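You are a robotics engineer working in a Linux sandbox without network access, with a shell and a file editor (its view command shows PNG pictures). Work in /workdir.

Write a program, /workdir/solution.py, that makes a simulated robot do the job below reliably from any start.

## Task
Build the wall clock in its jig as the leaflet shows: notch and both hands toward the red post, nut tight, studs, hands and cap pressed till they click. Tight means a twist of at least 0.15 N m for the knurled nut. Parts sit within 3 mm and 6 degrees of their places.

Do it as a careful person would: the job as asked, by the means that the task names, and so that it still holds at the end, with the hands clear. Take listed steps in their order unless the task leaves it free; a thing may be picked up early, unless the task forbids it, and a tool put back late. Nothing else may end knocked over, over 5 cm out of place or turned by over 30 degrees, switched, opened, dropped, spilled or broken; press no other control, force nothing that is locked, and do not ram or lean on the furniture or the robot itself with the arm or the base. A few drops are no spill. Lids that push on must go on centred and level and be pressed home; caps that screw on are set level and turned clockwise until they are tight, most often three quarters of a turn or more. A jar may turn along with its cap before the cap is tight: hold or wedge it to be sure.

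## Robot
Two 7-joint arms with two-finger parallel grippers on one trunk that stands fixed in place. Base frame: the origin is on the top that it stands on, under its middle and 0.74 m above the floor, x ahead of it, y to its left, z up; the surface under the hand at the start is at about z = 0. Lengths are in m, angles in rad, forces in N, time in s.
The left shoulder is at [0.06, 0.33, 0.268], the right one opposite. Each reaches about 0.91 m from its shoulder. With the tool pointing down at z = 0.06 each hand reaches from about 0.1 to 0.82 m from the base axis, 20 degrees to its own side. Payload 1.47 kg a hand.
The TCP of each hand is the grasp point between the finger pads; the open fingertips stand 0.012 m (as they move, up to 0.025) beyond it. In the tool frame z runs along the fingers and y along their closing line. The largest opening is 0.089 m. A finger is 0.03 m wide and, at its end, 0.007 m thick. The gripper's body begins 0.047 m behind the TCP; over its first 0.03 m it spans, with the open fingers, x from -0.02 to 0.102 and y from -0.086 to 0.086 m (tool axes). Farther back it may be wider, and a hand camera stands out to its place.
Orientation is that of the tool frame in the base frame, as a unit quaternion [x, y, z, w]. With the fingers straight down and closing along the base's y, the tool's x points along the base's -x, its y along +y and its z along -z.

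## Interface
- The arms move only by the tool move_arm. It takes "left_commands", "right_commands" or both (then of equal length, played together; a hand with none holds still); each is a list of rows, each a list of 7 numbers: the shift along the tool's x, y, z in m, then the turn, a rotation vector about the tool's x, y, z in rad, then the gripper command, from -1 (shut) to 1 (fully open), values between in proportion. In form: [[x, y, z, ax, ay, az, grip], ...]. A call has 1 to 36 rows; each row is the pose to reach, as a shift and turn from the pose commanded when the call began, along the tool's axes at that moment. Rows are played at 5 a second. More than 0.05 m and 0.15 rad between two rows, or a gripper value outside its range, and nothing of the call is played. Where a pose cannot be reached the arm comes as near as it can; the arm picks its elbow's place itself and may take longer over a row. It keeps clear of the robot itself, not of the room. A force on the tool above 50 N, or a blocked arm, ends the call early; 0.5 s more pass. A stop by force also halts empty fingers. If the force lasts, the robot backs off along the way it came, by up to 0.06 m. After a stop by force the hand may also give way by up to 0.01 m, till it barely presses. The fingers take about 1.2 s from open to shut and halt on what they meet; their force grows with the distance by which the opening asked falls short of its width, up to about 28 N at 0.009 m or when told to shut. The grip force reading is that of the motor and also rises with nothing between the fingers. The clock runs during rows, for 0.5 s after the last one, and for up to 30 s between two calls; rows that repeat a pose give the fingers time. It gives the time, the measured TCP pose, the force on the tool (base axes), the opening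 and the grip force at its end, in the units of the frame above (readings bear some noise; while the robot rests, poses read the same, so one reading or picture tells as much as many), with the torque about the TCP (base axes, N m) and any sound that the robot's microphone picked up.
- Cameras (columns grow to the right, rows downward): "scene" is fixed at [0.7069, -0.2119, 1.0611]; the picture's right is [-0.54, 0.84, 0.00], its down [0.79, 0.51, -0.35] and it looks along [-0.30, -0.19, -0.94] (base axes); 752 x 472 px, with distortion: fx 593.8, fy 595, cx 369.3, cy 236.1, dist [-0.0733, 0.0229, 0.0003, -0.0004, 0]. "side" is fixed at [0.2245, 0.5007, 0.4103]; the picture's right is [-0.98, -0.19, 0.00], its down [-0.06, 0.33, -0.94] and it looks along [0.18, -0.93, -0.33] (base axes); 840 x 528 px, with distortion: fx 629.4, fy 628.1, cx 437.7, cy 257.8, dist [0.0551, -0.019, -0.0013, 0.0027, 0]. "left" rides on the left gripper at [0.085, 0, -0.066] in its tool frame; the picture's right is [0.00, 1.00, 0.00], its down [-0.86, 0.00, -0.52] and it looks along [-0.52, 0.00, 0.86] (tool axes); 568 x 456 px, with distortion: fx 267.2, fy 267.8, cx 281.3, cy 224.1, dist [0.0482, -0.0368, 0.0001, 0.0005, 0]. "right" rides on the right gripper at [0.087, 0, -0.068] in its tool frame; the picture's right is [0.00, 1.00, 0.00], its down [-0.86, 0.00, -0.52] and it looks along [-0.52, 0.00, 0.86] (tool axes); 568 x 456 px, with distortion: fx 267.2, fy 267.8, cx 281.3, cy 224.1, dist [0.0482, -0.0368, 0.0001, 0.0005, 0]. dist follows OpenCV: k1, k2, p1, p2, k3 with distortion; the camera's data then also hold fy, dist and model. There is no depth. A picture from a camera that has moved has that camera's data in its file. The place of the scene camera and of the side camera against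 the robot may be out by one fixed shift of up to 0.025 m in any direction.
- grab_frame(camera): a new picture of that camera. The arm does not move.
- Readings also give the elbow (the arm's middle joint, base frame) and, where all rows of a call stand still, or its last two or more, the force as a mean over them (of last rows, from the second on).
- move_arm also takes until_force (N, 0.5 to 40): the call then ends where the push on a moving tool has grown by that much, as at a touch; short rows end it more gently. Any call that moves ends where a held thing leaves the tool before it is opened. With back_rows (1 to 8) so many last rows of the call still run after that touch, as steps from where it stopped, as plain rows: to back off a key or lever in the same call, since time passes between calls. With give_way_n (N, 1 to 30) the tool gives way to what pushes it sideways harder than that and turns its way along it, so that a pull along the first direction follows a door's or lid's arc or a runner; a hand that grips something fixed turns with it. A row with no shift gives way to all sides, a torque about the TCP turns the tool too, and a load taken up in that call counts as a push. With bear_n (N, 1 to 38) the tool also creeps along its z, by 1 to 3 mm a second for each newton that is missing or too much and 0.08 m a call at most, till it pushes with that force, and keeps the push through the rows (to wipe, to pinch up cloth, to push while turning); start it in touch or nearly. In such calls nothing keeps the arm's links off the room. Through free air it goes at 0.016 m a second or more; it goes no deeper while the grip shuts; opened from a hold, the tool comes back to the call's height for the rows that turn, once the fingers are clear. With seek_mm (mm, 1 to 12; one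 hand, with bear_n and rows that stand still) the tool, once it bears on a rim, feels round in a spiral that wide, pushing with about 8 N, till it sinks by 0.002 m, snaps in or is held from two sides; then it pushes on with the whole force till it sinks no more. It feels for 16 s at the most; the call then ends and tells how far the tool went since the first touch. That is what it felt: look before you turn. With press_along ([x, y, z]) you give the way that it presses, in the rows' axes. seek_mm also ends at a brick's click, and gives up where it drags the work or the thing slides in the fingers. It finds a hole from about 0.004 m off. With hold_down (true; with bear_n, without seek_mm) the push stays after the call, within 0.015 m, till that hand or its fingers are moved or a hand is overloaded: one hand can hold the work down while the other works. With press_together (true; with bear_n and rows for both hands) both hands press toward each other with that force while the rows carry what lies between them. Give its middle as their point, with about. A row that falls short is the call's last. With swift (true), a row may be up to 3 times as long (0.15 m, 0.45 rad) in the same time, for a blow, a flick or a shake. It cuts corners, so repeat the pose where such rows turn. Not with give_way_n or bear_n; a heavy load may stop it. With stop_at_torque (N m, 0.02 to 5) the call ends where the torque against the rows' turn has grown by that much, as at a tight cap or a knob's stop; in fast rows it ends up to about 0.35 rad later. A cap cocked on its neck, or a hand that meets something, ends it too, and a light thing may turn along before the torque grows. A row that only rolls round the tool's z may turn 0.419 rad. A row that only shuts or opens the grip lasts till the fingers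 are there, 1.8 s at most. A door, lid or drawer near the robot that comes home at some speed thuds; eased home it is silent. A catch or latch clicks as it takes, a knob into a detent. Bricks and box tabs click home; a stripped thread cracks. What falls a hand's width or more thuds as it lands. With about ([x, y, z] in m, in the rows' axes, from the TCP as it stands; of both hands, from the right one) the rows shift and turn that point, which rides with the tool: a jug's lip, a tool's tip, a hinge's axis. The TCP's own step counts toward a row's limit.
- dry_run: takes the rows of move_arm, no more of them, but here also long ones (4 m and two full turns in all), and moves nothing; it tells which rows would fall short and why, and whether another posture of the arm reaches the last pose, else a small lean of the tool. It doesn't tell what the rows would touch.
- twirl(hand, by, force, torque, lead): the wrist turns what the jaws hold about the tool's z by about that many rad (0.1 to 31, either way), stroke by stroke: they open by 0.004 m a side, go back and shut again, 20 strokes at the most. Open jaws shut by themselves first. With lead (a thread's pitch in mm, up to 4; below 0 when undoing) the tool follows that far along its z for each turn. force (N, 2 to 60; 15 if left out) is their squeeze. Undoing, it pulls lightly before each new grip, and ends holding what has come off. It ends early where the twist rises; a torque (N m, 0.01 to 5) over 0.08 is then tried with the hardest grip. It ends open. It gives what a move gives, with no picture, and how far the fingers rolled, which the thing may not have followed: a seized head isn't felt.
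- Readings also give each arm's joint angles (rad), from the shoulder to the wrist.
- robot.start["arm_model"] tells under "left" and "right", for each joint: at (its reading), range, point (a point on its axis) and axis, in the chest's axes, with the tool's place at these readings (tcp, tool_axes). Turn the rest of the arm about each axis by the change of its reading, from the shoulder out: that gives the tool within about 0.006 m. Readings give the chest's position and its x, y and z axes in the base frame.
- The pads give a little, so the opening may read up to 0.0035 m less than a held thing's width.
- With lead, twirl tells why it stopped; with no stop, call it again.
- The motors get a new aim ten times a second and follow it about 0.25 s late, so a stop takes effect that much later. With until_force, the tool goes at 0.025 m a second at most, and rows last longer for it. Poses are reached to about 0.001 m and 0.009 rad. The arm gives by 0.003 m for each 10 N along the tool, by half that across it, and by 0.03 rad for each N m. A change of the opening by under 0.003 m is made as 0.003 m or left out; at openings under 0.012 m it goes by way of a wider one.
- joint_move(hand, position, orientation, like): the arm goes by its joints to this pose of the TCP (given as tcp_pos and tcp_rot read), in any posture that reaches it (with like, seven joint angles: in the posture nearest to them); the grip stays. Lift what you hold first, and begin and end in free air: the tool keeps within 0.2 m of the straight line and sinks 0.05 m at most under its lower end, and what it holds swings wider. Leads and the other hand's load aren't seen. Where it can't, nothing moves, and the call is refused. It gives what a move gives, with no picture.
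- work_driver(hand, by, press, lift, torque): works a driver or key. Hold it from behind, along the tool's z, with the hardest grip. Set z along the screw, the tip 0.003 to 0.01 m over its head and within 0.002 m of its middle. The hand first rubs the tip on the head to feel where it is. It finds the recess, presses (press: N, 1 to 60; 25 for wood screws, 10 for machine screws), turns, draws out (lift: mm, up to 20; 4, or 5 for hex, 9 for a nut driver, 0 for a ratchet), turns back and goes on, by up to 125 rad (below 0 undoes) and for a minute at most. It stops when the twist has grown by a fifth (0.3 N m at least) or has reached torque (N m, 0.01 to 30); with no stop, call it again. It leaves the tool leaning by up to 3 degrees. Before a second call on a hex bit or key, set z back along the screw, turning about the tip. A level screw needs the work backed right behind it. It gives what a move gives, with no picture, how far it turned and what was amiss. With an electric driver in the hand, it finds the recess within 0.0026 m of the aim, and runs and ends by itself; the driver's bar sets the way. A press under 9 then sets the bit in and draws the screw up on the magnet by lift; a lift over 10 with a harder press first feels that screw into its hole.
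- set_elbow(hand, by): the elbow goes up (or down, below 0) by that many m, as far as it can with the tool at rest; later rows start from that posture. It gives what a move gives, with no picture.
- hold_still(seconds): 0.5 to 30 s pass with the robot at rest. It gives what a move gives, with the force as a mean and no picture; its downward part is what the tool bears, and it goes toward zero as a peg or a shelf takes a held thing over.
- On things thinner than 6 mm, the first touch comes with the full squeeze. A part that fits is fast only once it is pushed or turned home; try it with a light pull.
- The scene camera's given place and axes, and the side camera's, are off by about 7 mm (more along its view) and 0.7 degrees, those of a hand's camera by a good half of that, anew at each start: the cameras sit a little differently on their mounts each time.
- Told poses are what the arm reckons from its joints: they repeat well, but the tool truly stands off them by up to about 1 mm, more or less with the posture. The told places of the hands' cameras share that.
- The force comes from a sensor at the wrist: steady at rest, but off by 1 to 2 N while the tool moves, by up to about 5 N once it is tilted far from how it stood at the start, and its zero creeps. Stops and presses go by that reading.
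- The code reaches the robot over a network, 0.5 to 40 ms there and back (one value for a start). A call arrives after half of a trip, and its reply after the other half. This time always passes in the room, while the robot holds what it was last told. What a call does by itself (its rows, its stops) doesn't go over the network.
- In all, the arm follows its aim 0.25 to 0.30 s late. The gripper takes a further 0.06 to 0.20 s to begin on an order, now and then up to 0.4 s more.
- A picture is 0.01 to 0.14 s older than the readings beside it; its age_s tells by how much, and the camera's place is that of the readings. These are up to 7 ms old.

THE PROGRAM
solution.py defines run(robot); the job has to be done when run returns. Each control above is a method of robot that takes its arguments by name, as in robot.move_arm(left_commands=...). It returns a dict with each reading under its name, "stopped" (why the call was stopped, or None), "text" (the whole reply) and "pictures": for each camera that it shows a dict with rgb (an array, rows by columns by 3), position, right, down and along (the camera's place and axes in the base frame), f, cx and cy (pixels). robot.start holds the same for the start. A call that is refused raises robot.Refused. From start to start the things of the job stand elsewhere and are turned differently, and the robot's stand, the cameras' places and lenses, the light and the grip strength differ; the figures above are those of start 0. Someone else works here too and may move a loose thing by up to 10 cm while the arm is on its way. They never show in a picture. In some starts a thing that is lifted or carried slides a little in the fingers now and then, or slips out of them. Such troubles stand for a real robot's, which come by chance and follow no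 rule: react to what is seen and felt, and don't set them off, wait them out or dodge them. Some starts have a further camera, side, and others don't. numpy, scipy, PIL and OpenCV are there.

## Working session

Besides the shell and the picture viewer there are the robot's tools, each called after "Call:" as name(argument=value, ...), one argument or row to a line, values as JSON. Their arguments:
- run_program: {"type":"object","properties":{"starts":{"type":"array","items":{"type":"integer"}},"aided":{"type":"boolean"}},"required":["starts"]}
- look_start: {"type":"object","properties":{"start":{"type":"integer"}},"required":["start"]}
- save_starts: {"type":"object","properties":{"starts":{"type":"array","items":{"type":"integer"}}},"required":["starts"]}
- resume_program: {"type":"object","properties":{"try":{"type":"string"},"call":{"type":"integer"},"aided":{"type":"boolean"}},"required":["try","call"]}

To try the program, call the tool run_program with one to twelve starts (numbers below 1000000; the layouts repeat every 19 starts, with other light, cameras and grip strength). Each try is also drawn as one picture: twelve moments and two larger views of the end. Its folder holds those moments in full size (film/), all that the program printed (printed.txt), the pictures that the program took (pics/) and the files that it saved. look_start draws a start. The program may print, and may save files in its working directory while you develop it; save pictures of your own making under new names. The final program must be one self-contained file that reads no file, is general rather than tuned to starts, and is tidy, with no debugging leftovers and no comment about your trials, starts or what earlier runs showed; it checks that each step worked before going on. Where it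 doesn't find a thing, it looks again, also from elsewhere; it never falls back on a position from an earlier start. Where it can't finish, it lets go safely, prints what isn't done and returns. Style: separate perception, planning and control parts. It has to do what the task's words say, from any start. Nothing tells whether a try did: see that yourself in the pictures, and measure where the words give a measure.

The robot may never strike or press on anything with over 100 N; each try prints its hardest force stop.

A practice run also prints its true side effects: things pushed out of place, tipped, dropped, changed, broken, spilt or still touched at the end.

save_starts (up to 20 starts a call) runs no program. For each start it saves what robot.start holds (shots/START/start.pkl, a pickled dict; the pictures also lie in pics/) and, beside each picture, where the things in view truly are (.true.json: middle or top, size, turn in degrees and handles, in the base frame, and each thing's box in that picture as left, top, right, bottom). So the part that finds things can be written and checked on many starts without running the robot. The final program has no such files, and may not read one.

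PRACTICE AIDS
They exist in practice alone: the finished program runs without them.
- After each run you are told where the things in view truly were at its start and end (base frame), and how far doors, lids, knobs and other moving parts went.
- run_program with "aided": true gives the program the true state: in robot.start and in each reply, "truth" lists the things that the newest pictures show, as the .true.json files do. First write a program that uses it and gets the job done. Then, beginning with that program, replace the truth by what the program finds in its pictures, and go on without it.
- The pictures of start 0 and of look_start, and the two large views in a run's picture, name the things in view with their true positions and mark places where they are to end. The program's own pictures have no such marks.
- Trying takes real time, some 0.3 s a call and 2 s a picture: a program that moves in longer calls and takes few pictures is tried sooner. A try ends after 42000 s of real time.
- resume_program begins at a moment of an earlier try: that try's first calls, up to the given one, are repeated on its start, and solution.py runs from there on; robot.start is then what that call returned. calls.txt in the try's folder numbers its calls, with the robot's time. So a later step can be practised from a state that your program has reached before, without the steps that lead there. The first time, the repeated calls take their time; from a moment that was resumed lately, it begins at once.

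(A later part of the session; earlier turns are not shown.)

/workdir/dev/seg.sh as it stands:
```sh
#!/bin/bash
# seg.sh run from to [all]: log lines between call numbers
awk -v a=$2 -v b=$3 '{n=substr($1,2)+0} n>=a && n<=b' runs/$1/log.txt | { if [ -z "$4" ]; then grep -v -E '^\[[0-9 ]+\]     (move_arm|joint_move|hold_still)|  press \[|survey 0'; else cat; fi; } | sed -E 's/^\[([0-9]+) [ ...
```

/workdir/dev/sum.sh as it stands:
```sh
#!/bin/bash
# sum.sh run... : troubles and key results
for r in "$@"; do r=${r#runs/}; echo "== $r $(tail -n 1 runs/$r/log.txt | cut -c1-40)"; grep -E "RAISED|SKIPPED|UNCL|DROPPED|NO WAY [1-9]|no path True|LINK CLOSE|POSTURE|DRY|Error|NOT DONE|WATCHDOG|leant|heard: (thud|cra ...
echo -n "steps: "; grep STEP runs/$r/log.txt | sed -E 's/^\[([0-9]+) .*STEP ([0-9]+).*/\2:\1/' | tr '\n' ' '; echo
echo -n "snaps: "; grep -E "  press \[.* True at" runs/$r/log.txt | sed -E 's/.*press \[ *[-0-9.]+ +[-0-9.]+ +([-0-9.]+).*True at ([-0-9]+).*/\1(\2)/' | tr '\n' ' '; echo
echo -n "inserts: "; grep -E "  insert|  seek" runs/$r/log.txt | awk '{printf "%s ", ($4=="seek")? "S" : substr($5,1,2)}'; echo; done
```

Call:
run_program(
  starts=[271,272,273,274,275,276,277,278,279,280,281,282],
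)

```text
start 271: the program ran to its end; ended at 1330 s after 841 calls; force stops 0; side effects: none; picture: runs/067_start271/film.png
truly, at the start (base frame, m): steel hanger middle [0.338, -0.178, 0.023], turned 42.0 degrees; rubber washer middle [0.461, -0.314, 0.024], turned 132.0 degrees; poured clock face middle [0.716, -0.539, 0.043], turned 171.0 degrees; brass washer middle [0.426, -0.275, 0.023], turned 132.0 degrees; knurled nut middle [0.589, -0.248, 0.005], turned 95.0 degrees; hour stud middle [0.581, -0.336, 0.006], turned 40.0 degrees; hour stud middle [0.423, -0.032, 0.006], turned -125.0 degrees; hour stud middle [0.292, -0.32, 0.006], turned 85.0 degrees; hour stud middle [0.216, -0.295, 0.006], turned 170.0 degrees; short hour hand middle [0.401, -0.333, 0.026], turned 42.0 degrees; long minute hand middle [0.32, -0.243, 0.026], turned 42.0 degrees; white cap middle [0.323, -0.446, 0.006], turned 115.0 degrees; leaflet middle [0.258, -0.564, 0.133], turned 135.0 degrees; clock movement middle [0.534, -0.428, 0.075], turned 135.0 degrees; parts board middle [0.39, -0.243, 0.011], turned 132.0 degrees
truly, at the end (base frame, m): steel hanger middle [0.519, -0.443, 0.062], turned 135.0 degrees; rubber washer middle [0.533, -0.428, 0.064], turned 135.0 degrees; poured clock face middle [0.534, -0.428, 0.068], turned 135.0 degrees; brass washer middle [0.533, -0.428, 0.072], turned 104.0 degrees; knurled nut middle [0.534, -0.428, 0.078], turned 61.0 degrees; hour stud middle [0.477, -0.485, 0.074], turned 102.0 degrees; hour stud middle [0.59, -0.485, 0.074], turned 101.0 degrees; hour stud middle [0.591, -0.372, 0.074], turned 93.0 degrees; hour stud middle [0.478, -0.371, 0.074], turned 113.0 degrees; short hour hand middle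 [0.522, -0.44, 0.089], turned 135.0 degrees; long minute hand middle [0.515, -0.446, 0.096], turned 134.0 degrees; white cap middle [0.534, -0.428, 0.106], turned 130.0 degrees; clock movement middle [0.534, -0.428, 0.075], turned 135.0 degrees; parts board middle [0.39, -0.243, 0.011], turned 132.0 degrees; leaflet middle [0.258, -0.564, 0.133], turned 135.0 degrees; drying stand middle [0.716, -0.539, 0.02], turned 171.0 degrees

start 272: the program ran to its end; ended at 1849 s after 1230 calls; force stops 0; side effects: none; picture: runs/067_start272/film.png
truly, at the start (base frame, m): steel hanger middle [0.263, 0.256, 0.023], turned 135.0 degrees; rubber washer middle [0.392, 0.386, 0.024], turned -135.0 degrees; poured clock face middle [0.692, 0.645, 0.043], turned -164.0 degrees; brass washer middle [0.355, 0.349, 0.023], turned -135.0 degrees; knurled nut middle [0.38, 0.611, 0.005], turned -144.0 degrees; hour stud middle [0.5, 0.283, 0.006], turned 110.0 degrees; hour stud middle [0.156, 0.504, 0.006], turned 134.0 degrees; hour stud middle [0.24, 0.451, 0.006], turned -35.0 degrees; hour stud middle [0.352, 0.043, 0.006], turned 66.0 degrees; short hour hand middle [0.414, 0.327, 0.026], turned 135.0 degrees; long minute hand middle [0.33, 0.242, 0.026], turned 135.0 degrees; white cap middle [0.173, 0.462, 0.006], turned 51.0 degrees; clock movement middle [0.498, 0.463, 0.075], turned -135.0 degrees; parts board middle [0.325, 0.311, 0.011], turned -135.0 degrees; drying stand middle [0.692, 0.645, 0.02], turned -164.0 degrees; leaflet middle [0.728, 0.239, 0.133], turned -131.0 degrees
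truly, at the end (base frame, m): steel hanger middle [0.513, 0.448, 0.062], turned -137.0 degrees; poured clock face middle [0.499, 0.463, 0.068], turned -135.0 degrees; brass washer middle [0.499, 0.463, 0.072], turned -136.0 degrees; knurled nut middle [0.498, 0.463, 0.078], turned -177.0 degrees; hour stud middle [0.443, 0.52, 0.074], turned -81.0 degrees; hour stud middle [0.442, 0.407, 0.074], turned 100.0 degrees; hour stud middle [0.556, 0.519, 0.074], turned -74.0 degrees; hour stud middle [0.555, 0.406, 0.074], turned -89.0 degrees; short hour hand middle [0.444, 0.389, 0.012], turned -4.0 degrees; long minute hand middle [0.33, 0.242, 0.026], turned 135.0 degrees; white cap middle [0.173, 0.462, 0.006], turned 51.0 degrees; clock movement middle [0.498, 0.463, 0.075], turned -135.0 degrees; parts board middle [0.325, 0.311, 0.011], turned -135.0 degrees; leaflet middle [0.728, 0.239, 0.133], turned -131.0 degrees; drying stand middle [0.692, 0.645, 0.02], turned -164.0 degrees
Not done: the hour hand: the arm found no way to the hour hand
Not done: the minute hand
Not done: the cap

start 273: the program ran to its end; ended at 1358 s after 920 calls; force stops 0; side effects: none; picture: runs/067_start273/film.png
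truly, at the start (base frame, m): steel hanger middle [0.205, 0.104, 0.023], turned 135.0 degrees; rubber washer middle [0.335, 0.232, 0.024], turned -135.0 degrees; poured clock face middle [0.505, 0.538, 0.043], turned -166.0 degrees; brass washer middle [0.298, 0.196, 0.023], turned -135.0 degrees; knurled nut middle [0.26, -0.014, 0.005], turned -105.0 degrees; hour stud middle [0.131, 0.217, 0.006], turned 160.0 degrees; hour stud middle [0.372, 0.307, 0.016], turned -104.0 degrees; hour stud middle [0.072, 0.043, 0.006], turned -67.0 degrees; hour stud middle [0.069, 0.088, 0.006], turned -66.0 degrees; short hour hand middle [0.357, 0.173, 0.026], turned 135.0 degrees; long minute hand middle [0.271, 0.089, 0.026], turned 135.0 degrees; white cap middle [0.28, 0.349, 0.006], turned -16.0 degrees; leaflet middle [0.613, 0.092, 0.133], turned -141.0 degrees; clock movement middle [0.428, 0.322, 0.075], turned -135.0 degrees; parts board middle [0.268, 0.158, 0.011], turned -135.0 degrees
truly, at the end (base frame, m): steel hanger middle [0.443, 0.307, 0.062], turned -135.0 degrees; rubber washer middle [0.428, 0.321, 0.064], turned -106.0 degrees; poured clock face middle [0.428, 0.321, 0.068], turned -135.0 degrees; brass washer middle [0.427, 0.321, 0.072], turned -107.0 degrees; knurled nut middle [0.427, 0.321, 0.078], turned -77.0 degrees; hour stud middle [0.485, 0.265, 0.074], turned 43.0 degrees; hour stud middle [0.484, 0.378, 0.074], turned 67.0 degrees; hour stud middle [0.372, 0.265, 0.074], turned 154.0 degrees; hour stud middle [0.371, 0.378, 0.074], turned 90.0 degrees; short hour hand middle [0.439, 0.31, 0.089], turned -135.0 degrees; long minute hand middle [0.446, 0.303, 0.096], turned -135.0 degrees; white cap middle [0.427, 0.321, 0.106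], turned -150.0 degrees; clock movement middle [0.427, 0.321, 0.075], turned -135.0 degrees; drying stand middle [0.505, 0.537, 0.02], turned -166.0 degrees; parts board middle [0.268, 0.158, 0.011], turned -135.0 degrees; leaflet middle [0.613, 0.092, 0.133], turned -141.0 degrees

start 274: the program ran to its end; ended at 1185 s after 733 calls; force stops 0; side effects: none; picture: runs/067_start274/film.png
truly, at the start (base frame, m): steel hanger middle [0.247, -0.15, 0.023], turned 44.0 degrees; rubber washer middle [0.374, -0.282, 0.024], turned 134.0 degrees; poured clock face middle [0.705, -0.591, 0.043], turned 164.0 degrees; brass washer middle [0.338, -0.245, 0.023], turned 134.0 degrees; knurled nut middle [0.386, -0.487, 0.005], turned -50.0 degrees; hour stud middle [0.33, -0.008, 0.006], turned -160.0 degrees; hour stud middle [0.55, -0.127, 0.006], turned 176.0 degrees; hour stud middle [0.464, -0.273, 0.006], turned -153.0 degrees; hour stud middle [0.315, -0.444, 0.006], turned 32.0 degrees; short hour hand middle [0.315, -0.302, 0.026], turned 44.0 degrees; long minute hand middle [0.232, -0.216, 0.026], turned 44.0 degrees; white cap middle [0.292, -0.198, 0.02], turned -23.0 degrees; leaflet middle [0.232, -0.573, 0.133], turned 132.0 degrees; clock movement middle [0.499, -0.392, 0.075], turned 135.0 degrees; parts board middle [0.301, -0.213, 0.011], turned 134.0 degrees; drying stand middle [0.705, -0.591, 0.02], turned 164.0 degrees
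truly, at the end (base frame, m): steel hanger middle [0.483, -0.407, 0.062], turned 135.0 degrees; rubber washer middle [0.499, -0.392, 0.064], turned 105.0 degrees; poured clock face middle [0.499, -0.392, 0.068], turned 135.0 degrees; brass washer middle [0.499, -0.392, 0.072], turned 105.0 degrees; knurled nut middle [0.499, -0.392, 0.078], turned -54.0 degrees; hour stud middle [0.555, -0.449, 0.074], turned 91.0 degrees; hour stud middle [0.442, -0.448, 0.074], turned 92.0 degrees; hour stud middle [0.443, -0.335, 0.074], turned 117.0 degrees; hour stud middle [0.556, -0.336, 0.074], turned 96.0 degrees; short hour hand middle [0.487, -0.403, 0.089], turned 135.0 degrees; long minute hand middle [0.48, -0.41, 0.096], turned 135.0 degrees; white cap middle [0.499, -0.392, 0.106], turned -68.0 degrees; clock movement middle [0.499, -0.392, 0.075], turned 135.0 degrees; leaflet middle [0.232, -0.573, 0.133], turned 132.0 degrees; parts board middle [0.301, -0.213, 0.011], turned 134.0 degrees; drying stand middle [0.705, -0.591, 0.02], turned 164.0 degrees

start 275: the program ran to its end; ended at 1329 s after 836 calls; force stops 0; side effects: none; picture: runs/067_start275/film.png
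truly, at the start (base frame, m): steel hanger middle [0.252, 0.154, 0.023], turned 135.0 degrees; rubber washer middle [0.382, 0.283, 0.024], turned -135.0 degrees; poured clock face middle [0.648, 0.531, 0.043], turned -147.0 degrees; brass washer middle [0.345, 0.246, 0.023], turned -135.0 degrees; knurled nut middle [0.4, 0.068, 0.005], turned -65.0 degrees; hour stud middle [0.199, 0.371, 0.006], turned -149.0 degrees; hour stud middle [0.39, 0.459, 0.006], turned -170.0 degrees; hour stud middle [0.173, 0.094, 0.006], turned -155.0 degrees; hour stud middle [0.591, 0.254, 0.006], turned 99.0 degrees; short hour hand middle [0.403, 0.224, 0.026], turned 135.0 degrees; long minute hand middle [0.318, 0.139, 0.026], turned 135.0 degrees; white cap middle [0.468, 0.109, 0.006], turned -77.0 degrees; clock movement middle [0.498, 0.393, 0.075], turned -135.0 degrees; parts board middle [0.315, 0.209, 0.011], turned -135.0 degrees; leaflet middle [0.64, 0.091, 0.133], turned -135.0 degrees
truly, at the end (base frame, m): steel hanger middle [0.514, 0.378, 0.062], turned -135.0 degrees; rubber washer middle [0.499, 0.393, 0.064], turned -136.0 degrees; poured clock face middle [0.499, 0.393, 0.069], turned -135.0 degrees; brass washer middle [0.499, 0.393, 0.072], turned -106.0 degrees; knurled nut middle [0.499, 0.393, 0.078], turned -27.0 degrees; hour stud middle [0.442, 0.45, 0.074], turned 95.0 degrees; hour stud middle [0.555, 0.336, 0.074], turned 114.0 degrees; hour stud middle [0.442, 0.337, 0.074], turned -108.0 degrees; hour stud middle [0.555, 0.45, 0.074], turned -89.0 degrees; short hour hand middle [0.511, 0.381, 0.089], turned -135.0 degrees; long minute hand middle [0.518, 0.374, 0.096], turned -135.0 degrees; white cap middle [0.499, 0.393, 0.106],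 turned -33.0 degrees; clock movement middle [0.499, 0.393, 0.075], turned -135.0 degrees; drying stand middle [0.648, 0.531, 0.02], turned -147.0 degrees; parts board middle [0.315, 0.209, 0.011], turned -135.0 degrees; leaflet middle [0.64, 0.091, 0.133], turned -135.0 degrees

start 276: the program ran to its end; ended at 1339 s after 870 calls; force stops 0; side effects: none; picture: runs/067_start276/film.png
truly, at the start (base frame, m): steel hanger middle [0.297, -0.101, 0.023], turned 19.0 degrees; rubber washer middle [0.357, -0.274, 0.024], turned 109.0 degrees; poured clock face middle [0.697, -0.592, 0.043], turned 160.0 degrees; brass washer middle [0.34, -0.225, 0.023], turned 109.0 degrees; knurled nut middle [0.575, -0.333, 0.005], turned -109.0 degrees; hour stud middle [0.52, -0.472, 0.016], turned 61.0 degrees; hour stud middle [0.536, -0.408, 0.016], turned 153.0 degrees; hour stud middle [0.231, -0.309, 0.006], turned -144.0 degrees; hour stud middle [0.521, -0.257, 0.006], turned -173.0 degrees; short hour hand middle [0.295, -0.268, 0.026], turned 19.0 degrees; long minute hand middle [0.255, -0.154, 0.026], turned 19.0 degrees; white cap middle [0.568, -0.472, 0.006], turned 41.0 degrees; leaflet middle [0.277, -0.676, 0.133], turned 148.0 degrees; parts board middle [0.32, -0.181, 0.011], turned 109.0 degrees; clock movement middle [0.463, -0.428, 0.075], turned 135.0 degrees
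truly, at the end (base frame, m): steel hanger middle [0.447, -0.442, 0.062], turned 133.0 degrees; rubber washer middle [0.463, -0.427, 0.064], turned 74.0 degrees; poured clock face middle [0.463, -0.427, 0.068], turned 135.0 degrees; brass washer middle [0.463, -0.427, 0.072], turned 74.0 degrees; knurled nut middle [0.462, -0.428, 0.078], turned -143.0 degrees; hour stud middle [0.406, -0.371, 0.074], turned 87.0 degrees; hour stud middle [0.406, -0.484, 0.074], turned 72.0 degrees; hour stud middle [0.52, -0.371, 0.074], turned 102.0 degrees; hour stud middle [0.519, -0.484, 0.074], turned 82.0 degrees; short hour hand middle [0.451, -0.439, 0.089], turned 135.0 degrees; long minute hand middle [0.444, -0.446, 0.096], turned 134.0 degrees; white cap middle [0.462, -0.428, 0.106], turned 59.0 degrees; clock movement middle [0.462, -0.428, 0.075], turned 135.0 degrees; leaflet middle [0.277, -0.676, 0.133], turned 148.0 degrees; parts board middle [0.32, -0.181, 0.011], turned 109.0 degrees; drying stand middle [0.697, -0.592, 0.02], turned 160.0 degrees

start 277: the program ran to its end; ended at 1258 s after 789 calls; force stops 0; side effects: none; picture: runs/067_start277/film.png
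truly, at the start (base frame, m): steel hanger middle [0.139, 0.2, 0.023], turned 131.0 degrees; rubber washer middle [0.278, 0.319, 0.024], turned -139.0 degrees; poured clock face middle [0.587, 0.592, 0.043], turned -113.0 degrees; brass washer middle [0.239, 0.285, 0.023], turned -139.0 degrees; knurled nut middle [0.566, 0.334, 0.005], turned -67.0 degrees; hour stud middle [0.036, 0.135, 0.006], turned -98.0 degrees; hour stud middle [0.32, 0.063, 0.006], turned 173.0 degrees; hour stud middle [0.482, 0.204, 0.006], turned -30.0 degrees; hour stud middle [0.384, 0.212, 0.006], turned 172.0 degrees; short hour hand middle [0.295, 0.259, 0.026], turned 131.0 degrees; long minute hand middle [0.204, 0.18, 0.026], turned 131.0 degrees; white cap middle [0.288, 0.479, 0.006], turned 161.0 degrees; leaflet middle [0.574, 0.118, 0.133], turned -136.0 degrees; clock movement middle [0.428, 0.393, 0.075], turned -135.0 degrees; parts board middle [0.206, 0.25, 0.011], turned -139.0 degrees
truly, at the end (base frame, m): steel hanger middle [0.443, 0.377, 0.062], turned -135.0 degrees; rubber washer middle [0.428, 0.392, 0.064], turned -19.0 degrees; poured clock face middle [0.428, 0.393, 0.068], turned -135.0 degrees; brass washer middle [0.428, 0.393, 0.072], turned 14.0 degrees; knurled nut middle [0.428, 0.392, 0.078], turned -70.0 degrees; hour stud middle [0.484, 0.336, 0.074], turned 48.0 degrees; hour stud middle [0.371, 0.336, 0.074], turned 81.0 degrees; hour stud middle [0.485, 0.449, 0.074], turned 62.0 degrees; hour stud middle [0.372, 0.449, 0.074], turned 101.0 degrees; short hour hand middle [0.439, 0.38, 0.089], turned -134.0 degrees; long minute hand middle [0.446, 0.373, 0.096], turned -135.0 degrees; white cap middle [0.428, 0.392, 0.106], turned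 146.0 degrees; clock movement middle [0.428, 0.392, 0.075], turned -135.0 degrees; parts board middle [0.206, 0.25, 0.011], turned -139.0 degrees; leaflet middle [0.574, 0.118, 0.133], turned -136.0 degrees; drying stand middle [0.587, 0.592, 0.02], turned -113.0 degrees

start 278: the program ran to its end; ended at 1311 s after 842 calls; force stops 0; side effects: none; picture: runs/067_start278/film.png
truly, at the start (base frame, m): steel hanger middle [0.26, -0.146, 0.023], turned 45.0 degrees; rubber washer middle [0.389, -0.276, 0.024], turned 135.0 degrees; poured clock face middle [0.674, -0.614, 0.043], turned 169.0 degrees; brass washer middle [0.352, -0.239, 0.023], turned 135.0 degrees; knurled nut middle [0.297, -0.383, 0.005], turned -118.0 degrees; hour stud middle [0.185, -0.069, 0.006], turned 63.0 degrees; hour stud middle [0.176, -0.108, 0.006], turned 161.0 degrees; hour stud middle [0.261, -0.361, 0.006], turned -6.0 degrees; hour stud middle [0.451, -0.279, 0.006], turned -154.0 degrees; short hour hand middle [0.33, -0.297, 0.026], turned 45.0 degrees; long minute hand middle [0.245, -0.212, 0.026], turned 45.0 degrees; white cap middle [0.292, -0.111, 0.02], turned -104.0 degrees; leaflet middle [0.325, -0.64, 0.133], turned 132.0 degrees; clock movement middle [0.499, -0.392, 0.075], turned 135.0 degrees; parts board middle [0.315, -0.209, 0.011], turned 135.0 degrees
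truly, at the end (base frame, m): steel hanger middle [0.483, -0.408, 0.062], turned 136.0 degrees; rubber washer middle [0.498, -0.392, 0.064], turned 105.0 degrees; poured clock face middle [0.498, -0.393, 0.068], turned 135.0 degrees; brass washer middle [0.498, -0.392, 0.072], turned 104.0 degrees; knurled nut middle [0.498, -0.392, 0.078], turned 117.0 degrees; hour stud middle [0.555, -0.336, 0.074], turned 90.0 degrees; hour stud middle [0.442, -0.336, 0.074], turned 102.0 degrees; hour stud middle [0.554, -0.45, 0.074], turned 92.0 degrees; hour stud middle [0.441, -0.449, 0.074], turned 27.0 degrees; short hour hand middle [0.486, -0.404, 0.089], turned 135.0 degrees; long minute hand middle [0.479, -0.411, 0.096], turned 135.0 degrees; white cap middle [0.498, -0.392, 0.106], turned -149.0 degrees; clock movement middle [0.498, -0.392, 0.075], turned 135.0 degrees; leaflet middle [0.325, -0.64, 0.133], turned 132.0 degrees; parts board middle [0.315, -0.209, 0.011], turned 135.0 degrees; drying stand middle [0.674, -0.614, 0.02], turned 169.0 degrees

start 279: the program ran to its end; ended at 1354 s after 855 calls; force stops 0; side effects: none; picture: runs/067_start279/film.png
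truly, at the start (base frame, m): steel hanger middle [0.147, 0.015, 0.023], turned 129.0 degrees; rubber washer middle [0.289, 0.13, 0.024], turned -141.0 degrees; poured clock face middle [0.47, 0.443, 0.043], turned -129.0 degrees; brass washer middle [0.249, 0.097, 0.023], turned -141.0 degrees; knurled nut middle [0.4, 0.213, 0.015], turned 147.0 degrees; hour stud middle [0.297, 0.402, 0.006], turned 173.0 degrees; hour stud middle [0.261, 0.304, 0.006], turned 56.0 degrees; hour stud middle [0.375, 0.125, 0.008], turned -119.0 degrees; hour stud middle [0.106, -0.12, 0.006], turned -22.0 degrees; short hour hand middle [0.305, 0.069, 0.026], turned 129.0 degrees; long minute hand middle [0.211, -0.006, 0.026], turned 129.0 degrees; white cap middle [0.414, 0.256, 0.016], turned -124.0 degrees; leaflet middle [0.549, 0.028, 0.133], turned -132.0 degrees; clock movement middle [0.357, 0.251, 0.075], turned -135.0 degrees; drying stand middle [0.47, 0.443, 0.02], turned -129.0 degrees; parts board middle [0.215, 0.063, 0.011], turned -141.0 degrees
truly, at the end (base frame, m): steel hanger middle [0.372, 0.236, 0.062], turned -134.0 degrees; rubber washer middle [0.357, 0.251, 0.064], turned -104.0 degrees; poured clock face middle [0.357, 0.251, 0.068], turned -135.0 degrees; brass washer middle [0.357, 0.25, 0.072], turned -106.0 degrees; knurled nut middle [0.357, 0.251, 0.078], turned 155.0 degrees; hour stud middle [0.413, 0.308, 0.074], turned -71.0 degrees; hour stud middle [0.3, 0.308, 0.074], turned 4.0 degrees; hour stud middle [0.3, 0.195, 0.074], turned -109.0 degrees; hour stud middle [0.413, 0.195, 0.074], turned 37.0 degrees; short hour hand middle [0.369, 0.239, 0.089], turned -134.0 degrees; long minute hand middle [0.376, 0.232, 0.096], turned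 -135.0 degrees; white cap middle [0.357, 0.251, 0.106], turned -128.0 degrees; clock movement middle [0.357, 0.251, 0.075], turned -135.0 degrees; drying stand middle [0.47, 0.443, 0.02], turned -129.0 degrees; parts board middle [0.215, 0.063, 0.011], turned -141.0 degrees; leaflet middle [0.549, 0.028, 0.133], turned -132.0 degrees

start 280: the program ran to its end; ended at 1252 s after 811 calls; force stops 0; side effects: none; picture: runs/067_start280/film.png
truly, at the start (base frame, m): steel hanger middle [0.252, 0.153, 0.023], turned 135.0 degrees; rubber washer middle [0.382, 0.283, 0.024], turned -135.0 degrees; poured clock face middle [0.7, 0.595, 0.043], turned -137.0 degrees; brass washer middle [0.345, 0.246, 0.023], turned -135.0 degrees; knurled nut middle [0.458, 0.003, 0.005], turned 177.0 degrees; hour stud middle [0.188, 0.319, 0.006], turned -94.0 degrees; hour stud middle [0.199, 0.276, 0.006], turned -21.0 degrees; hour stud middle [0.465, 0.358, 0.016], turned 161.0 degrees; hour stud middle [0.503, 0.166, 0.006], turned 155.0 degrees; short hour hand middle [0.403, 0.224, 0.026], turned 135.0 degrees; long minute hand middle [0.319, 0.139, 0.026], turned 135.0 degrees; white cap middle [0.531, 0.236, 0.006], turned 6.0 degrees; clock movement middle [0.499, 0.392, 0.075], turned -135.0 degrees; parts board middle [0.315, 0.209, 0.011], turned -135.0 degrees
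truly, at the end (base frame, m): steel hanger middle [0.513, 0.378, 0.062], turned -135.0 degrees; rubber washer middle [0.498, 0.393, 0.064], turned -102.0 degrees; poured clock face middle [0.499, 0.393, 0.068], turned -135.0 degrees; brass washer middle [0.498, 0.393, 0.072], turned -106.0 degrees; knurled nut middle [0.498, 0.393, 0.078], turned -156.0 degrees; hour stud middle [0.442, 0.336, 0.074], turned 109.0 degrees; hour stud middle [0.556, 0.449, 0.074], turned 77.0 degrees; hour stud middle [0.442, 0.449, 0.074], turned 170.0 degrees; hour stud middle [0.555, 0.336, 0.074], turned -102.0 degrees; short hour hand middle [0.51, 0.381, 0.089], turned -135.0 degrees; long minute hand middle [0.517, 0.374, 0.096], turned -135.0 degrees; white cap middle [0.498, 0.393, 0.106], turned 20.0 degrees; clock movement middle [0.498, 0.393, 0.075], turned -135.0 degrees; parts board middle [0.315, 0.209, 0.011], turned -135.0 degrees; leaflet middle [0.708, 0.133, 0.133], turned -135.0 degrees; drying stand middle [0.7, 0.595, 0.02], turned -137.0 degrees

start 281: the program ran to its end; ended at 1438 s after 881 calls; force stops 0; side effects: none; picture: runs/067_start281/film.png
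truly, at the start (base frame, m): steel hanger middle [0.237, -0.195, 0.023], turned 38.0 degrees; rubber washer middle [0.349, -0.339, 0.024], turned 128.0 degrees; poured clock face middle [0.673, -0.604, 0.043], turned 100.0 degrees; brass washer middle [0.317, -0.298, 0.023], turned 128.0 degrees; knurled nut middle [0.182, -0.339, 0.005], turned -138.0 degrees; hour stud middle [0.432, -0.343, 0.006], turned 112.0 degrees; hour stud middle [0.473, -0.53, 0.006], turned -35.0 degrees; hour stud middle [0.466, -0.08, 0.006], turned 55.0 degrees; hour stud middle [0.527, -0.224, 0.006], turned -79.0 degrees; short hour hand middle [0.288, -0.354, 0.026], turned 38.0 degrees; long minute hand middle [0.214, -0.259, 0.026], turned 38.0 degrees; white cap middle [0.289, -0.276, 0.02], turned 179.0 degrees; clock movement middle [0.463, -0.428, 0.075], turned 135.0 degrees; leaflet middle [0.374, -0.705, 0.133], turned 128.0 degrees; parts board middle [0.284, -0.264, 0.011], turned 128.0 degrees; drying stand middle [0.673, -0.604, 0.02], turned 100.0 degrees
truly, at the end (base frame, m): steel hanger middle [0.449, -0.443, 0.062], turned 134.0 degrees; rubber washer middle [0.464, -0.428, 0.064], turned 104.0 degrees; poured clock face middle [0.464, -0.428, 0.068], turned 135.0 degrees; brass washer middle [0.464, -0.428, 0.072], turned 104.0 degrees; knurled nut middle [0.464, -0.428, 0.078], turned -145.0 degrees; hour stud middle [0.521, -0.484, 0.074], turned 85.0 degrees; hour stud middle [0.521, -0.371, 0.074], turned 145.0 degrees; hour stud middle [0.408, -0.484, 0.074], turned 81.0 degrees; hour stud middle [0.407, -0.371, 0.074], turned 37.0 degrees; short hour hand middle [0.452, -0.439, 0.089], turned 135.0 degrees; long minute hand middle [0.445, -0.446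, 0.096], turned 135.0 degrees; white cap middle [0.464, -0.428, 0.106], turned 119.0 degrees; clock movement middle [0.464, -0.428, 0.075], turned 135.0 degrees; parts board middle [0.284, -0.264, 0.011], turned 128.0 degrees; leaflet middle [0.374, -0.705, 0.133], turned 128.0 degrees; drying stand middle [0.673, -0.604, 0.02], turned 100.0 degrees

start 282: the program ran to its end; ended at 1315 s after 846 calls; force stops 0; side effects: none; picture: runs/067_start282/film.png
truly, at the start (base frame, m): steel hanger middle [0.228, 0.187, 0.023], turned 139.0 degrees; rubber washer middle [0.348, 0.325, 0.024], turned -131.0 degrees; poured clock face middle [0.593, 0.708, 0.043], turned -114.0 degrees; brass washer middle [0.314, 0.286, 0.023], turned -131.0 degrees; knurled nut middle [0.385, 0.518, 0.005], turned -153.0 degrees; hour stud middle [0.395, 0.363, 0.006], turned 67.0 degrees; hour stud middle [0.405, 0.436, 0.006], turned 112.0 degrees; hour stud middle [0.238, 0.432, 0.006], turned -22.0 degrees; hour stud middle [0.429, 0.134, 0.006], turned 62.0 degrees; short hour hand middle [0.374, 0.267, 0.026], turned 139.0 degrees; long minute hand middle [0.295, 0.177, 0.026], turned 139.0 degrees; white cap middle [0.17, 0.365, 0.006], turned -127.0 degrees; clock movement middle [0.499, 0.463, 0.075], turned -135.0 degrees; parts board middle [0.286, 0.246, 0.011], turned -131.0 degrees
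truly, at the end (base frame, m): steel hanger middle [0.513, 0.448, 0.062], turned -136.0 degrees; rubber washer middle [0.498, 0.463, 0.064], turned -104.0 degrees; poured clock face middle [0.498, 0.464, 0.068], turned -135.0 degrees; brass washer middle [0.498, 0.463, 0.072], turned -108.0 degrees; knurled nut middle [0.498, 0.463, 0.078], turned 162.0 degrees; hour stud middle [0.441, 0.408, 0.074], turned -117.0 degrees; hour stud middle [0.554, 0.407, 0.074], turned 58.0 degrees; hour stud middle [0.442, 0.521, 0.074], turned -84.0 degrees; hour stud middle [0.555, 0.52, 0.074], turned -89.0 degrees; short hour hand middle [0.51, 0.451, 0.089], turned -135.0 degrees; long minute hand middle [0.517, 0.444, 0.096], turned -135.0 degrees; white cap middle [0.498, 0.463, 0.106], turned -158.0 degrees; clock movement middle [0.498, 0.463, 0.075], turned -135.0 degrees; drying stand middle [0.593, 0.708, 0.02], turned -114.0 degrees; parts board middle [0.286, 0.246, 0.011], turned -131.0 degrees; leaflet middle [0.759, 0.27, 0.133], turned -143.0 degrees
```

```bash
cd /workdir && bash dev/sum.sh runs/067_start2* | grep -v "^steps\|^snaps\|^inserts\|POSTURE" | cut -c1-220 | head -80
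```

```text
== 067_start271 [840 1330 2032] END
== 067_start272 [1229 1849 2236] END
408 joint_move p [406.6 745.3 224.5] OFF [ 51.32 -11.54 -45.34] 0.208 F [-4.7 3.2 -2. ] w 0.0 heard: thud | stopped (left hand): t
409 RAISED the stud slipped out of the fingers
409 DROPPED stud at [-276.64 145.18 211.09]
628 RAISED the stud has moved
772 RAISED the hour hand slipped out of the fingers
772 DROPPED hour hand at [ 36.49 -139.68 127.33]
810 NO WAY 3 0
813 NO WAY 2 0
941 NO WAY 8 0
945 NO WAY 5 0
949 RAISED the arm found no way to the hour hand
950 DROPPED hour hand at [ 3.58 -77.26 13.62]
976 RAISED the arm found no way to the hour hand
977 DROPPED hour hand at [ 3.48 -77.62 13.51]
1009 RAISED the arm found no way to the hour hand
1010 DROPPED hour hand at [ 3.54 -77.72 13.82]
1037 RAISED the arm found no way to the hour hand
1038 DROPPED hour hand at [ 3.62 -77.92 13.31]
1070 RAISED the arm found no way to the hour hand
1071 DROPPED hour hand at [ 3.61 -77.59 14.21]
1098 RAISED the arm found no way to the hour hand
1099 DROPPED hour hand at [ 3.55 -77.65 13.59]
1126 RAISED the arm found no way to the hour hand
1127 DROPPED hour hand at [ 3.36 -77.56 13.69]
1159 RAISED the arm found no way to the hour hand
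1160 DROPPED hour hand at [ 3.81 -77.88 13.59]
1193 RAISED the arm found no way to the hour hand
1194 DROPPED hour hand at [ 3.95 -77.83 13.33]
1227 RAISED the arm found no way to the hour hand
1229 NOT DONE the hour hand: the arm found no way to the hour hand
1229 NOT DONE the minute hand
1229 NOT DONE the cap
== 067_start273 [919 1358 1961] END
249 RAISED the nut slipped out of the fingers
250 DROPPED nut at [ 118.36 -357.36 36.26]
331 NO WAY 36 0
334 NO WAY 18 0
579 NO WAY 9 0
== 067_start274 [732 1185 1761] END
111 LINK CLOSE 3.17 solid 5 ball 5 [ 0.75 -0.471 0.014 2.962 0.014 0.648 1.559]
112 LINK CLOSE -12.07 solid 5 ball 5 [ 0.749 -0.525 0.016 2.944 0.016 0.719 1.557]
== 067_start275 [835 1329 1907] END
399 NO WAY 18 0
== 067_start276 [869 1339 2004] END
== 067_start277 [788 1258 1973] END
== 067_start278 [841 1311 1953] END
88 RAISED the fingers missed the stud
143 LINK CLOSE 0.13 solid 5 ball 5 [ 1.223 -0.536 -0.555 2.896 -0.405 0.754 1.82 ]
529 LINK CLOSE -12.47 solid 5 ball 5 [ 1.121 -0.545 0.031 2.991 0.023 0.696 -1.644]
530 LINK CLOSE -11.95 solid 5 ball 5 [ 1.121 -0.543 0.031 2.991 0.023 0.695 -1.644]
== 067_start279 [854 1354 1983] END
== 067_start280 [810 1252 1830] END
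498 NO WAY 36 0
501 NO WAY 18 0
== 067_start281 [880 1438 2003] END
329 NO WAY 36 0
332 NO WAY 18 0
== 067_start282 [845 1315 1951] END
760 NO WAY 36 0
763 NO WAY 18 0
```

View /workdir/runs/067_start272/film.png

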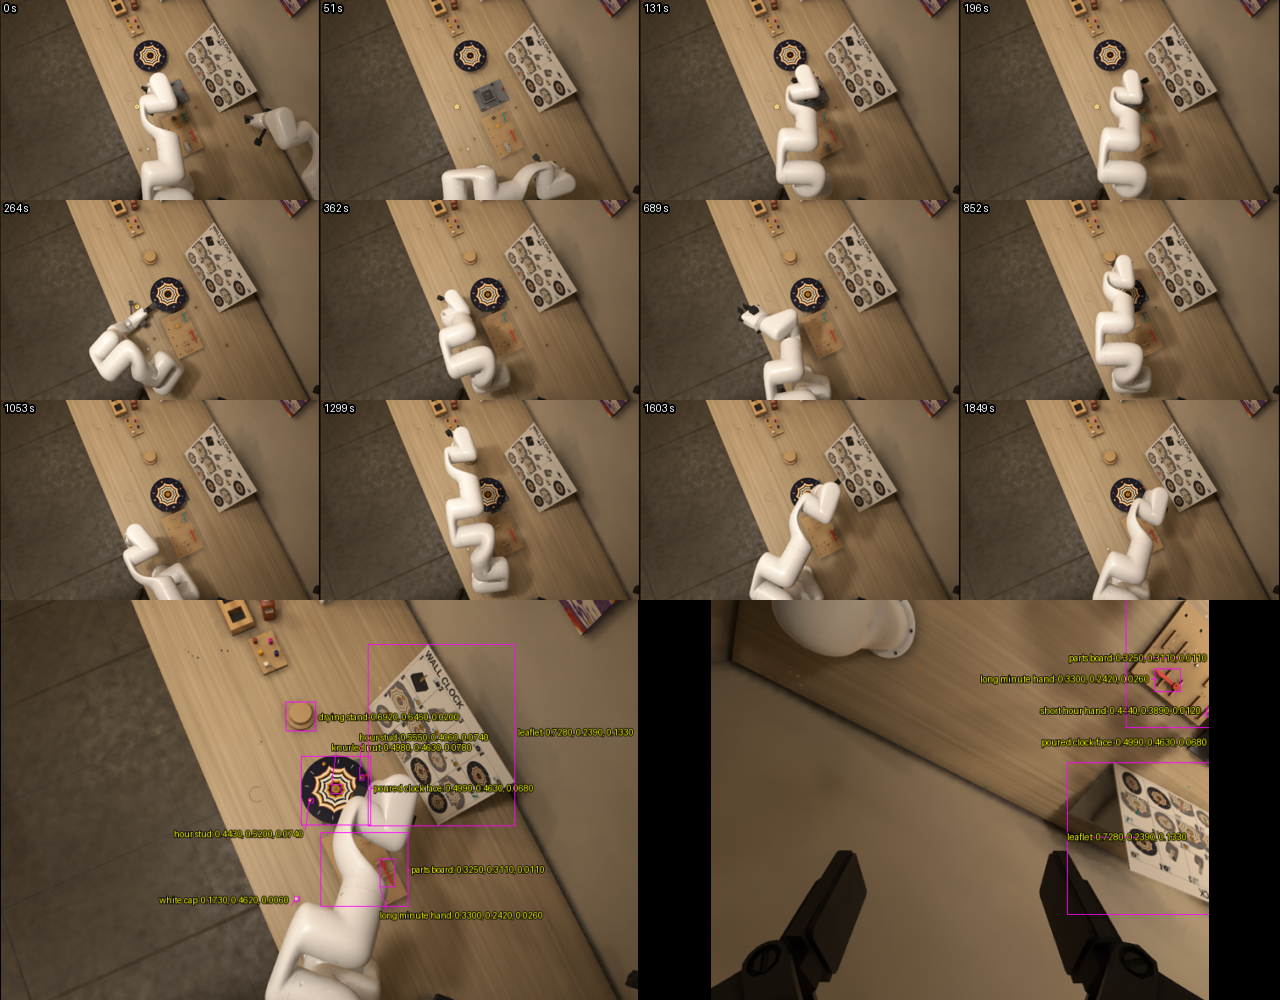

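```bash
cd /workdir && W=220 bash dev/seg.sh 067_start272 755 980 | cut -c1-220 | head -150
```

```text
761 part hour hand [0.38 0.31 0.43] -0.065 0.913 lean 0.0 cost 6.097e-09 0.020
765 take: touched False short 0.42
767 held [-0.23 0.05 26.07] 13.9
771 POSTURE differs 0.778 [-0.059 -0.244 0.033 2.525 0.009 0.857 1.285]
772 RAISED the hour hand slipped out of the fingers
772 TROUBLE the hour hand slipped out of the fingers 
772 DROPPED hour hand at [ 36.49 -139.68 127.33]
791 match [0.19 0.19]
802 match [0.18 0.17 0.16]
810 match [0.58 0.1 ]
810 NO WAY 3 0
813 NO WAY 2 0
816 match [0.51]
816 fits [0.17 0.17]
816 stray hour hand [ 32.34 -109. -8.84] [-0.022 0.165 -0.986 ] 0.172 -16.9
816 standing [0.76 0.72 0.76 0.75]
854 match [0.2 0.2]
894 match [0.2 0.2]
901 match []
941 match [0.34]
941 NO WAY 8 0
945 NO WAY 5 0
948 match [0.48]
948 fits [0.74 0.77]
948 stray hour hand [ 3.58 -77.26 13.39] [-0.037 -0.097 -0.994] 0.770 -0.24
949 NO WAY 0 0
949 RAISED the arm found no way to the hour hand
949 TROUBLE the arm found no way to the hour hand 
950 DROPPED hour hand at [ 3.58 -77.26 13.62]
952 NO WAY 0 0
952 NO WAY 0 0
952 NO WAY 0 0
967 match [0.26 0.26]
975 match [0.67 0.16]
975 fits [0.74 0.8 ]
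975 stray hour hand [ 3.48 -77.62 13.38] [-0.084 -0.072 -0.993] 0.796 -0.12
976 NO WAY 0 0
976 RAISED the arm found no way to the hour hand
976 TROUBLE the arm found no way to the hour hand 
977 DROPPED hour hand at [ 3.48 -77.62 13.51]
979 NO WAY 0 0
979 NO WAY 0 0
979 NO WAY 0 0
```

```bash
cd /workdir && wc -l src/*.py && grep -n "def \|^class " src/50_job.py src/34*.py src/32*.py | cut -c1-170
```

```text
   174 src/00_head.py
   212 src/10_models.py
   344 src/20_perception.py
   202 src/22_silhouettes.py
   353 src/24_search.py
   226 src/30_planning.py
   204 src/32_bench.py
   297 src/34_grasps.py
   191 src/40_control.py
   313 src/45_rig.py
   302 src/47_scout.py
   685 src/50_job.py
    45 src/60_debug.py
  3548 total
src/50_job.py:7:def find_jig(arms, pictures):
src/50_job.py:28:def park(idle, working, bench):
src/50_job.py:43:class Job:
src/50_job.py:50:    def __init__(self, robot):
src/50_job.py:58:    def steps(self):
src/50_job.py:75:    def get_bearings(self):
src/50_job.py:88:    def make_room(self):
src/50_job.py:110:    def choose_pinch(self):
src/50_job.py:114:        def rate(chains):
src/50_job.py:137:    def turn_face(self, angles):
src/50_job.py:153:    def still_there(self, item):
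src/50_job.py:160:    def take_item(self, item, grasps, margin, bias=0.0):
src/50_job.py:179:    def lay_aside(self, item):
src/50_job.py:189:    def put_away(self):
src/50_job.py:206:    def fetch(self, body):
src/50_job.py:224:    def take_part(self, part):
src/50_job.py:262:    def shaft_chains(self, part, held):
src/50_job.py:267:    def thread(self, part):
src/50_job.py:280:    def aim_hand(self, part):
src/50_job.py:293:    def lay_on(self, part):
src/50_job.py:309:    def check_on_shaft(self, part):
src/50_job.py:323:    def push_down(self, part, turn):
src/50_job.py:340:    def write_off(self, part):
src/50_job.py:346:    def mount_flat(self, part):
src/50_job.py:351:    def straighten(self, part):
src/50_job.py:360:    def turn_on_shaft(self, part, error):
src/50_job.py:373:    def mount_face(self):
src/50_job.py:384:    def take_face(self):
src/50_job.py:397:    def retake_face(self):
src/50_job.py:409:    def pinch_rim(self, way):
src/50_job.py:428:    def lay_face(self):
src/50_job.py:441:    def check_face(self):
src/50_job.py:445:    def straddle_nut(self):
src/50_job.py:457:    def tighten_nut(self):
src/50_job.py:480:    def mount_hand(self, part):
src/50_job.py:483:        def aim():
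src/50_job.py:494:    def mount_cap(self):
src/50_job.py:499:    def press_on_shaft(self, part, opening, yaws, on_touch=None):
src/50_job.py:507:    def has_clicked(self):
src/50_job.py:511:    def click(self, name, tools, opening, point, share=0.0, on_touch=None):
src/50_job.py:524:    def mount_stud(self, count):
src/50_job.py:536:    def enter_stud(self):
src/50_job.py:553:    def press_stud(self, index):
src/50_job.py:564:    def set_stud(self, index, seat, spread):
src/50_job.py:572:    def check_stud(self):
src/50_job.py:579:    def move_stud(self):
src/50_job.py:601:    def retrieve(self, thing, point):
src/50_job.py:617:    def empty_hand(self):
src/50_job.py:635:    def recover(self):
src/50_job.py:645:    def stand_clear(self):
src/50_job.py:653:    def persist(self, step):
src/50_job.py:668:    def build(self):
src/50_job.py:683:def run(robot):
src/34_grasps.py:12:class Grasp:
src/34_grasps.py:21:    def way(self):
src/34_grasps.py:24:    def back(self, distance):
src/34_grasps.py:27:    def chain(self):
src/34_grasps.py:31:    def likeness(self, other):
src/34_grasps.py:36:    def following(self, old, new):
src/34_grasps.py:42:def fingers_at(point, yaw, lean=0.0, offset=0.0):
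src/34_grasps.py:47:def lowest_corner(tool):
src/34_grasps.py:51:def squared(held):
src/34_grasps.py:59:def distinct(grasps, count, step):
src/34_grasps.py:67:def part_grasps(part, pose, solids, awkward=False):
src/34_grasps.py:106:def blade_grasps(part, pose, solids):
src/34_grasps.py:112:def mounting_grasps(item, level):
src/34_grasps.py:123:def regrasp(body, pose):
src/34_grasps.py:129:def bites(item):
src/34_grasps.py:143:def shifting_grasps(item, level, gap, solids):
src/34_grasps.py:169:def escapes(thing, pose, solids):
src/34_grasps.py:180:def drags(thing, pose, solids):
src/34_grasps.py:185:    def clearance(tool, shift):
src/34_grasps.py:199:def setting_down(thing, held):
src/34_grasps.py:215:def righting_costs(grasps, thing, pose):
src/34_grasps.py:221:class Pinch:
src/34_grasps.py:228:    def tool(self, face, pitch=0.0, depth=DEPTH):
src/34_grasps.py:234:    def scoop(self, face, share):
src/34_grasps.py:240:    def chain(self, face, seat):
src/34_grasps.py:247:    def ending(self, seat):
src/34_grasps.py:253:def notch_hook(face, turn, height, side, flip, lean):
src/34_grasps.py:260:class HoleSearch:
src/34_grasps.py:266:    def __init__(self, barriers, spreads, give=0.0025):
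src/34_grasps.py:272:    def is_through(self, height):
src/34_grasps.py:275:    def explains(self, height):
src/34_grasps.py:278:    def chances(self, offsets):
src/34_grasps.py:283:    def stopped(self, offset, height):
src/34_grasps.py:293:def shaft_barriers(hole, seat):
src/32_bench.py:1:def viewpoint(target, distance, azimuth, elevation):
src/32_bench.py:8:def other_sides(view, target):
src/32_bench.py:14:def gripper_solids(tools, opening):
src/32_bench.py:21:def leaflet_solid(leaflet, spare=0.0):
src/32_bench.py:27:class Bench:
src/32_bench.py:33:    def __init__(self, jig):
src/32_bench.py:47:    def face_seat(self):
src/32_bench.py:55:    def seat_face(self):
src/32_bench.py:59:    def place_board(self, board):
src/32_bench.py:70:    def on_board(self, point):
src/32_bench.py:74:    def hole(self, index, turn=0.0):
src/32_bench.py:79:    def open_holes(self):
src/32_bench.py:82:    def seat(self, part):
src/32_bench.py:86:    def fittings(self):
src/32_bench.py:92:    def room(self):
src/32_bench.py:102:    def things(self, but=None):
src/32_bench.py:117:    def obstacles(self, but=None, spare=0.0):
src/32_bench.py:129:    def level(self, points, under_face=False):
src/32_bench.py:141:    def gap_under(self, part, pose):
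src/32_bench.py:145:    def resting(self, part, pose):
src/32_bench.py:151:    def level_under(self, item):
src/32_bench.py:157:    def way_out(self, tool, balls):
src/32_bench.py:166:    def neighbours(self, item):
src/32_bench.py:169:    def readiness(self, item):
src/32_bench.py:174:    def crowding(self, tools, opening):
src/32_bench.py:179:    def reserve(self, passes):
src/32_bench.py:182:    def surface(self, cell, low=AREA_LOW, high=AREA_HIGH, under_face=False):
src/32_bench.py:189:    def in_the_way(self, item):
src/32_bench.py:195:    def free_spots(self, near, shoulder):
```

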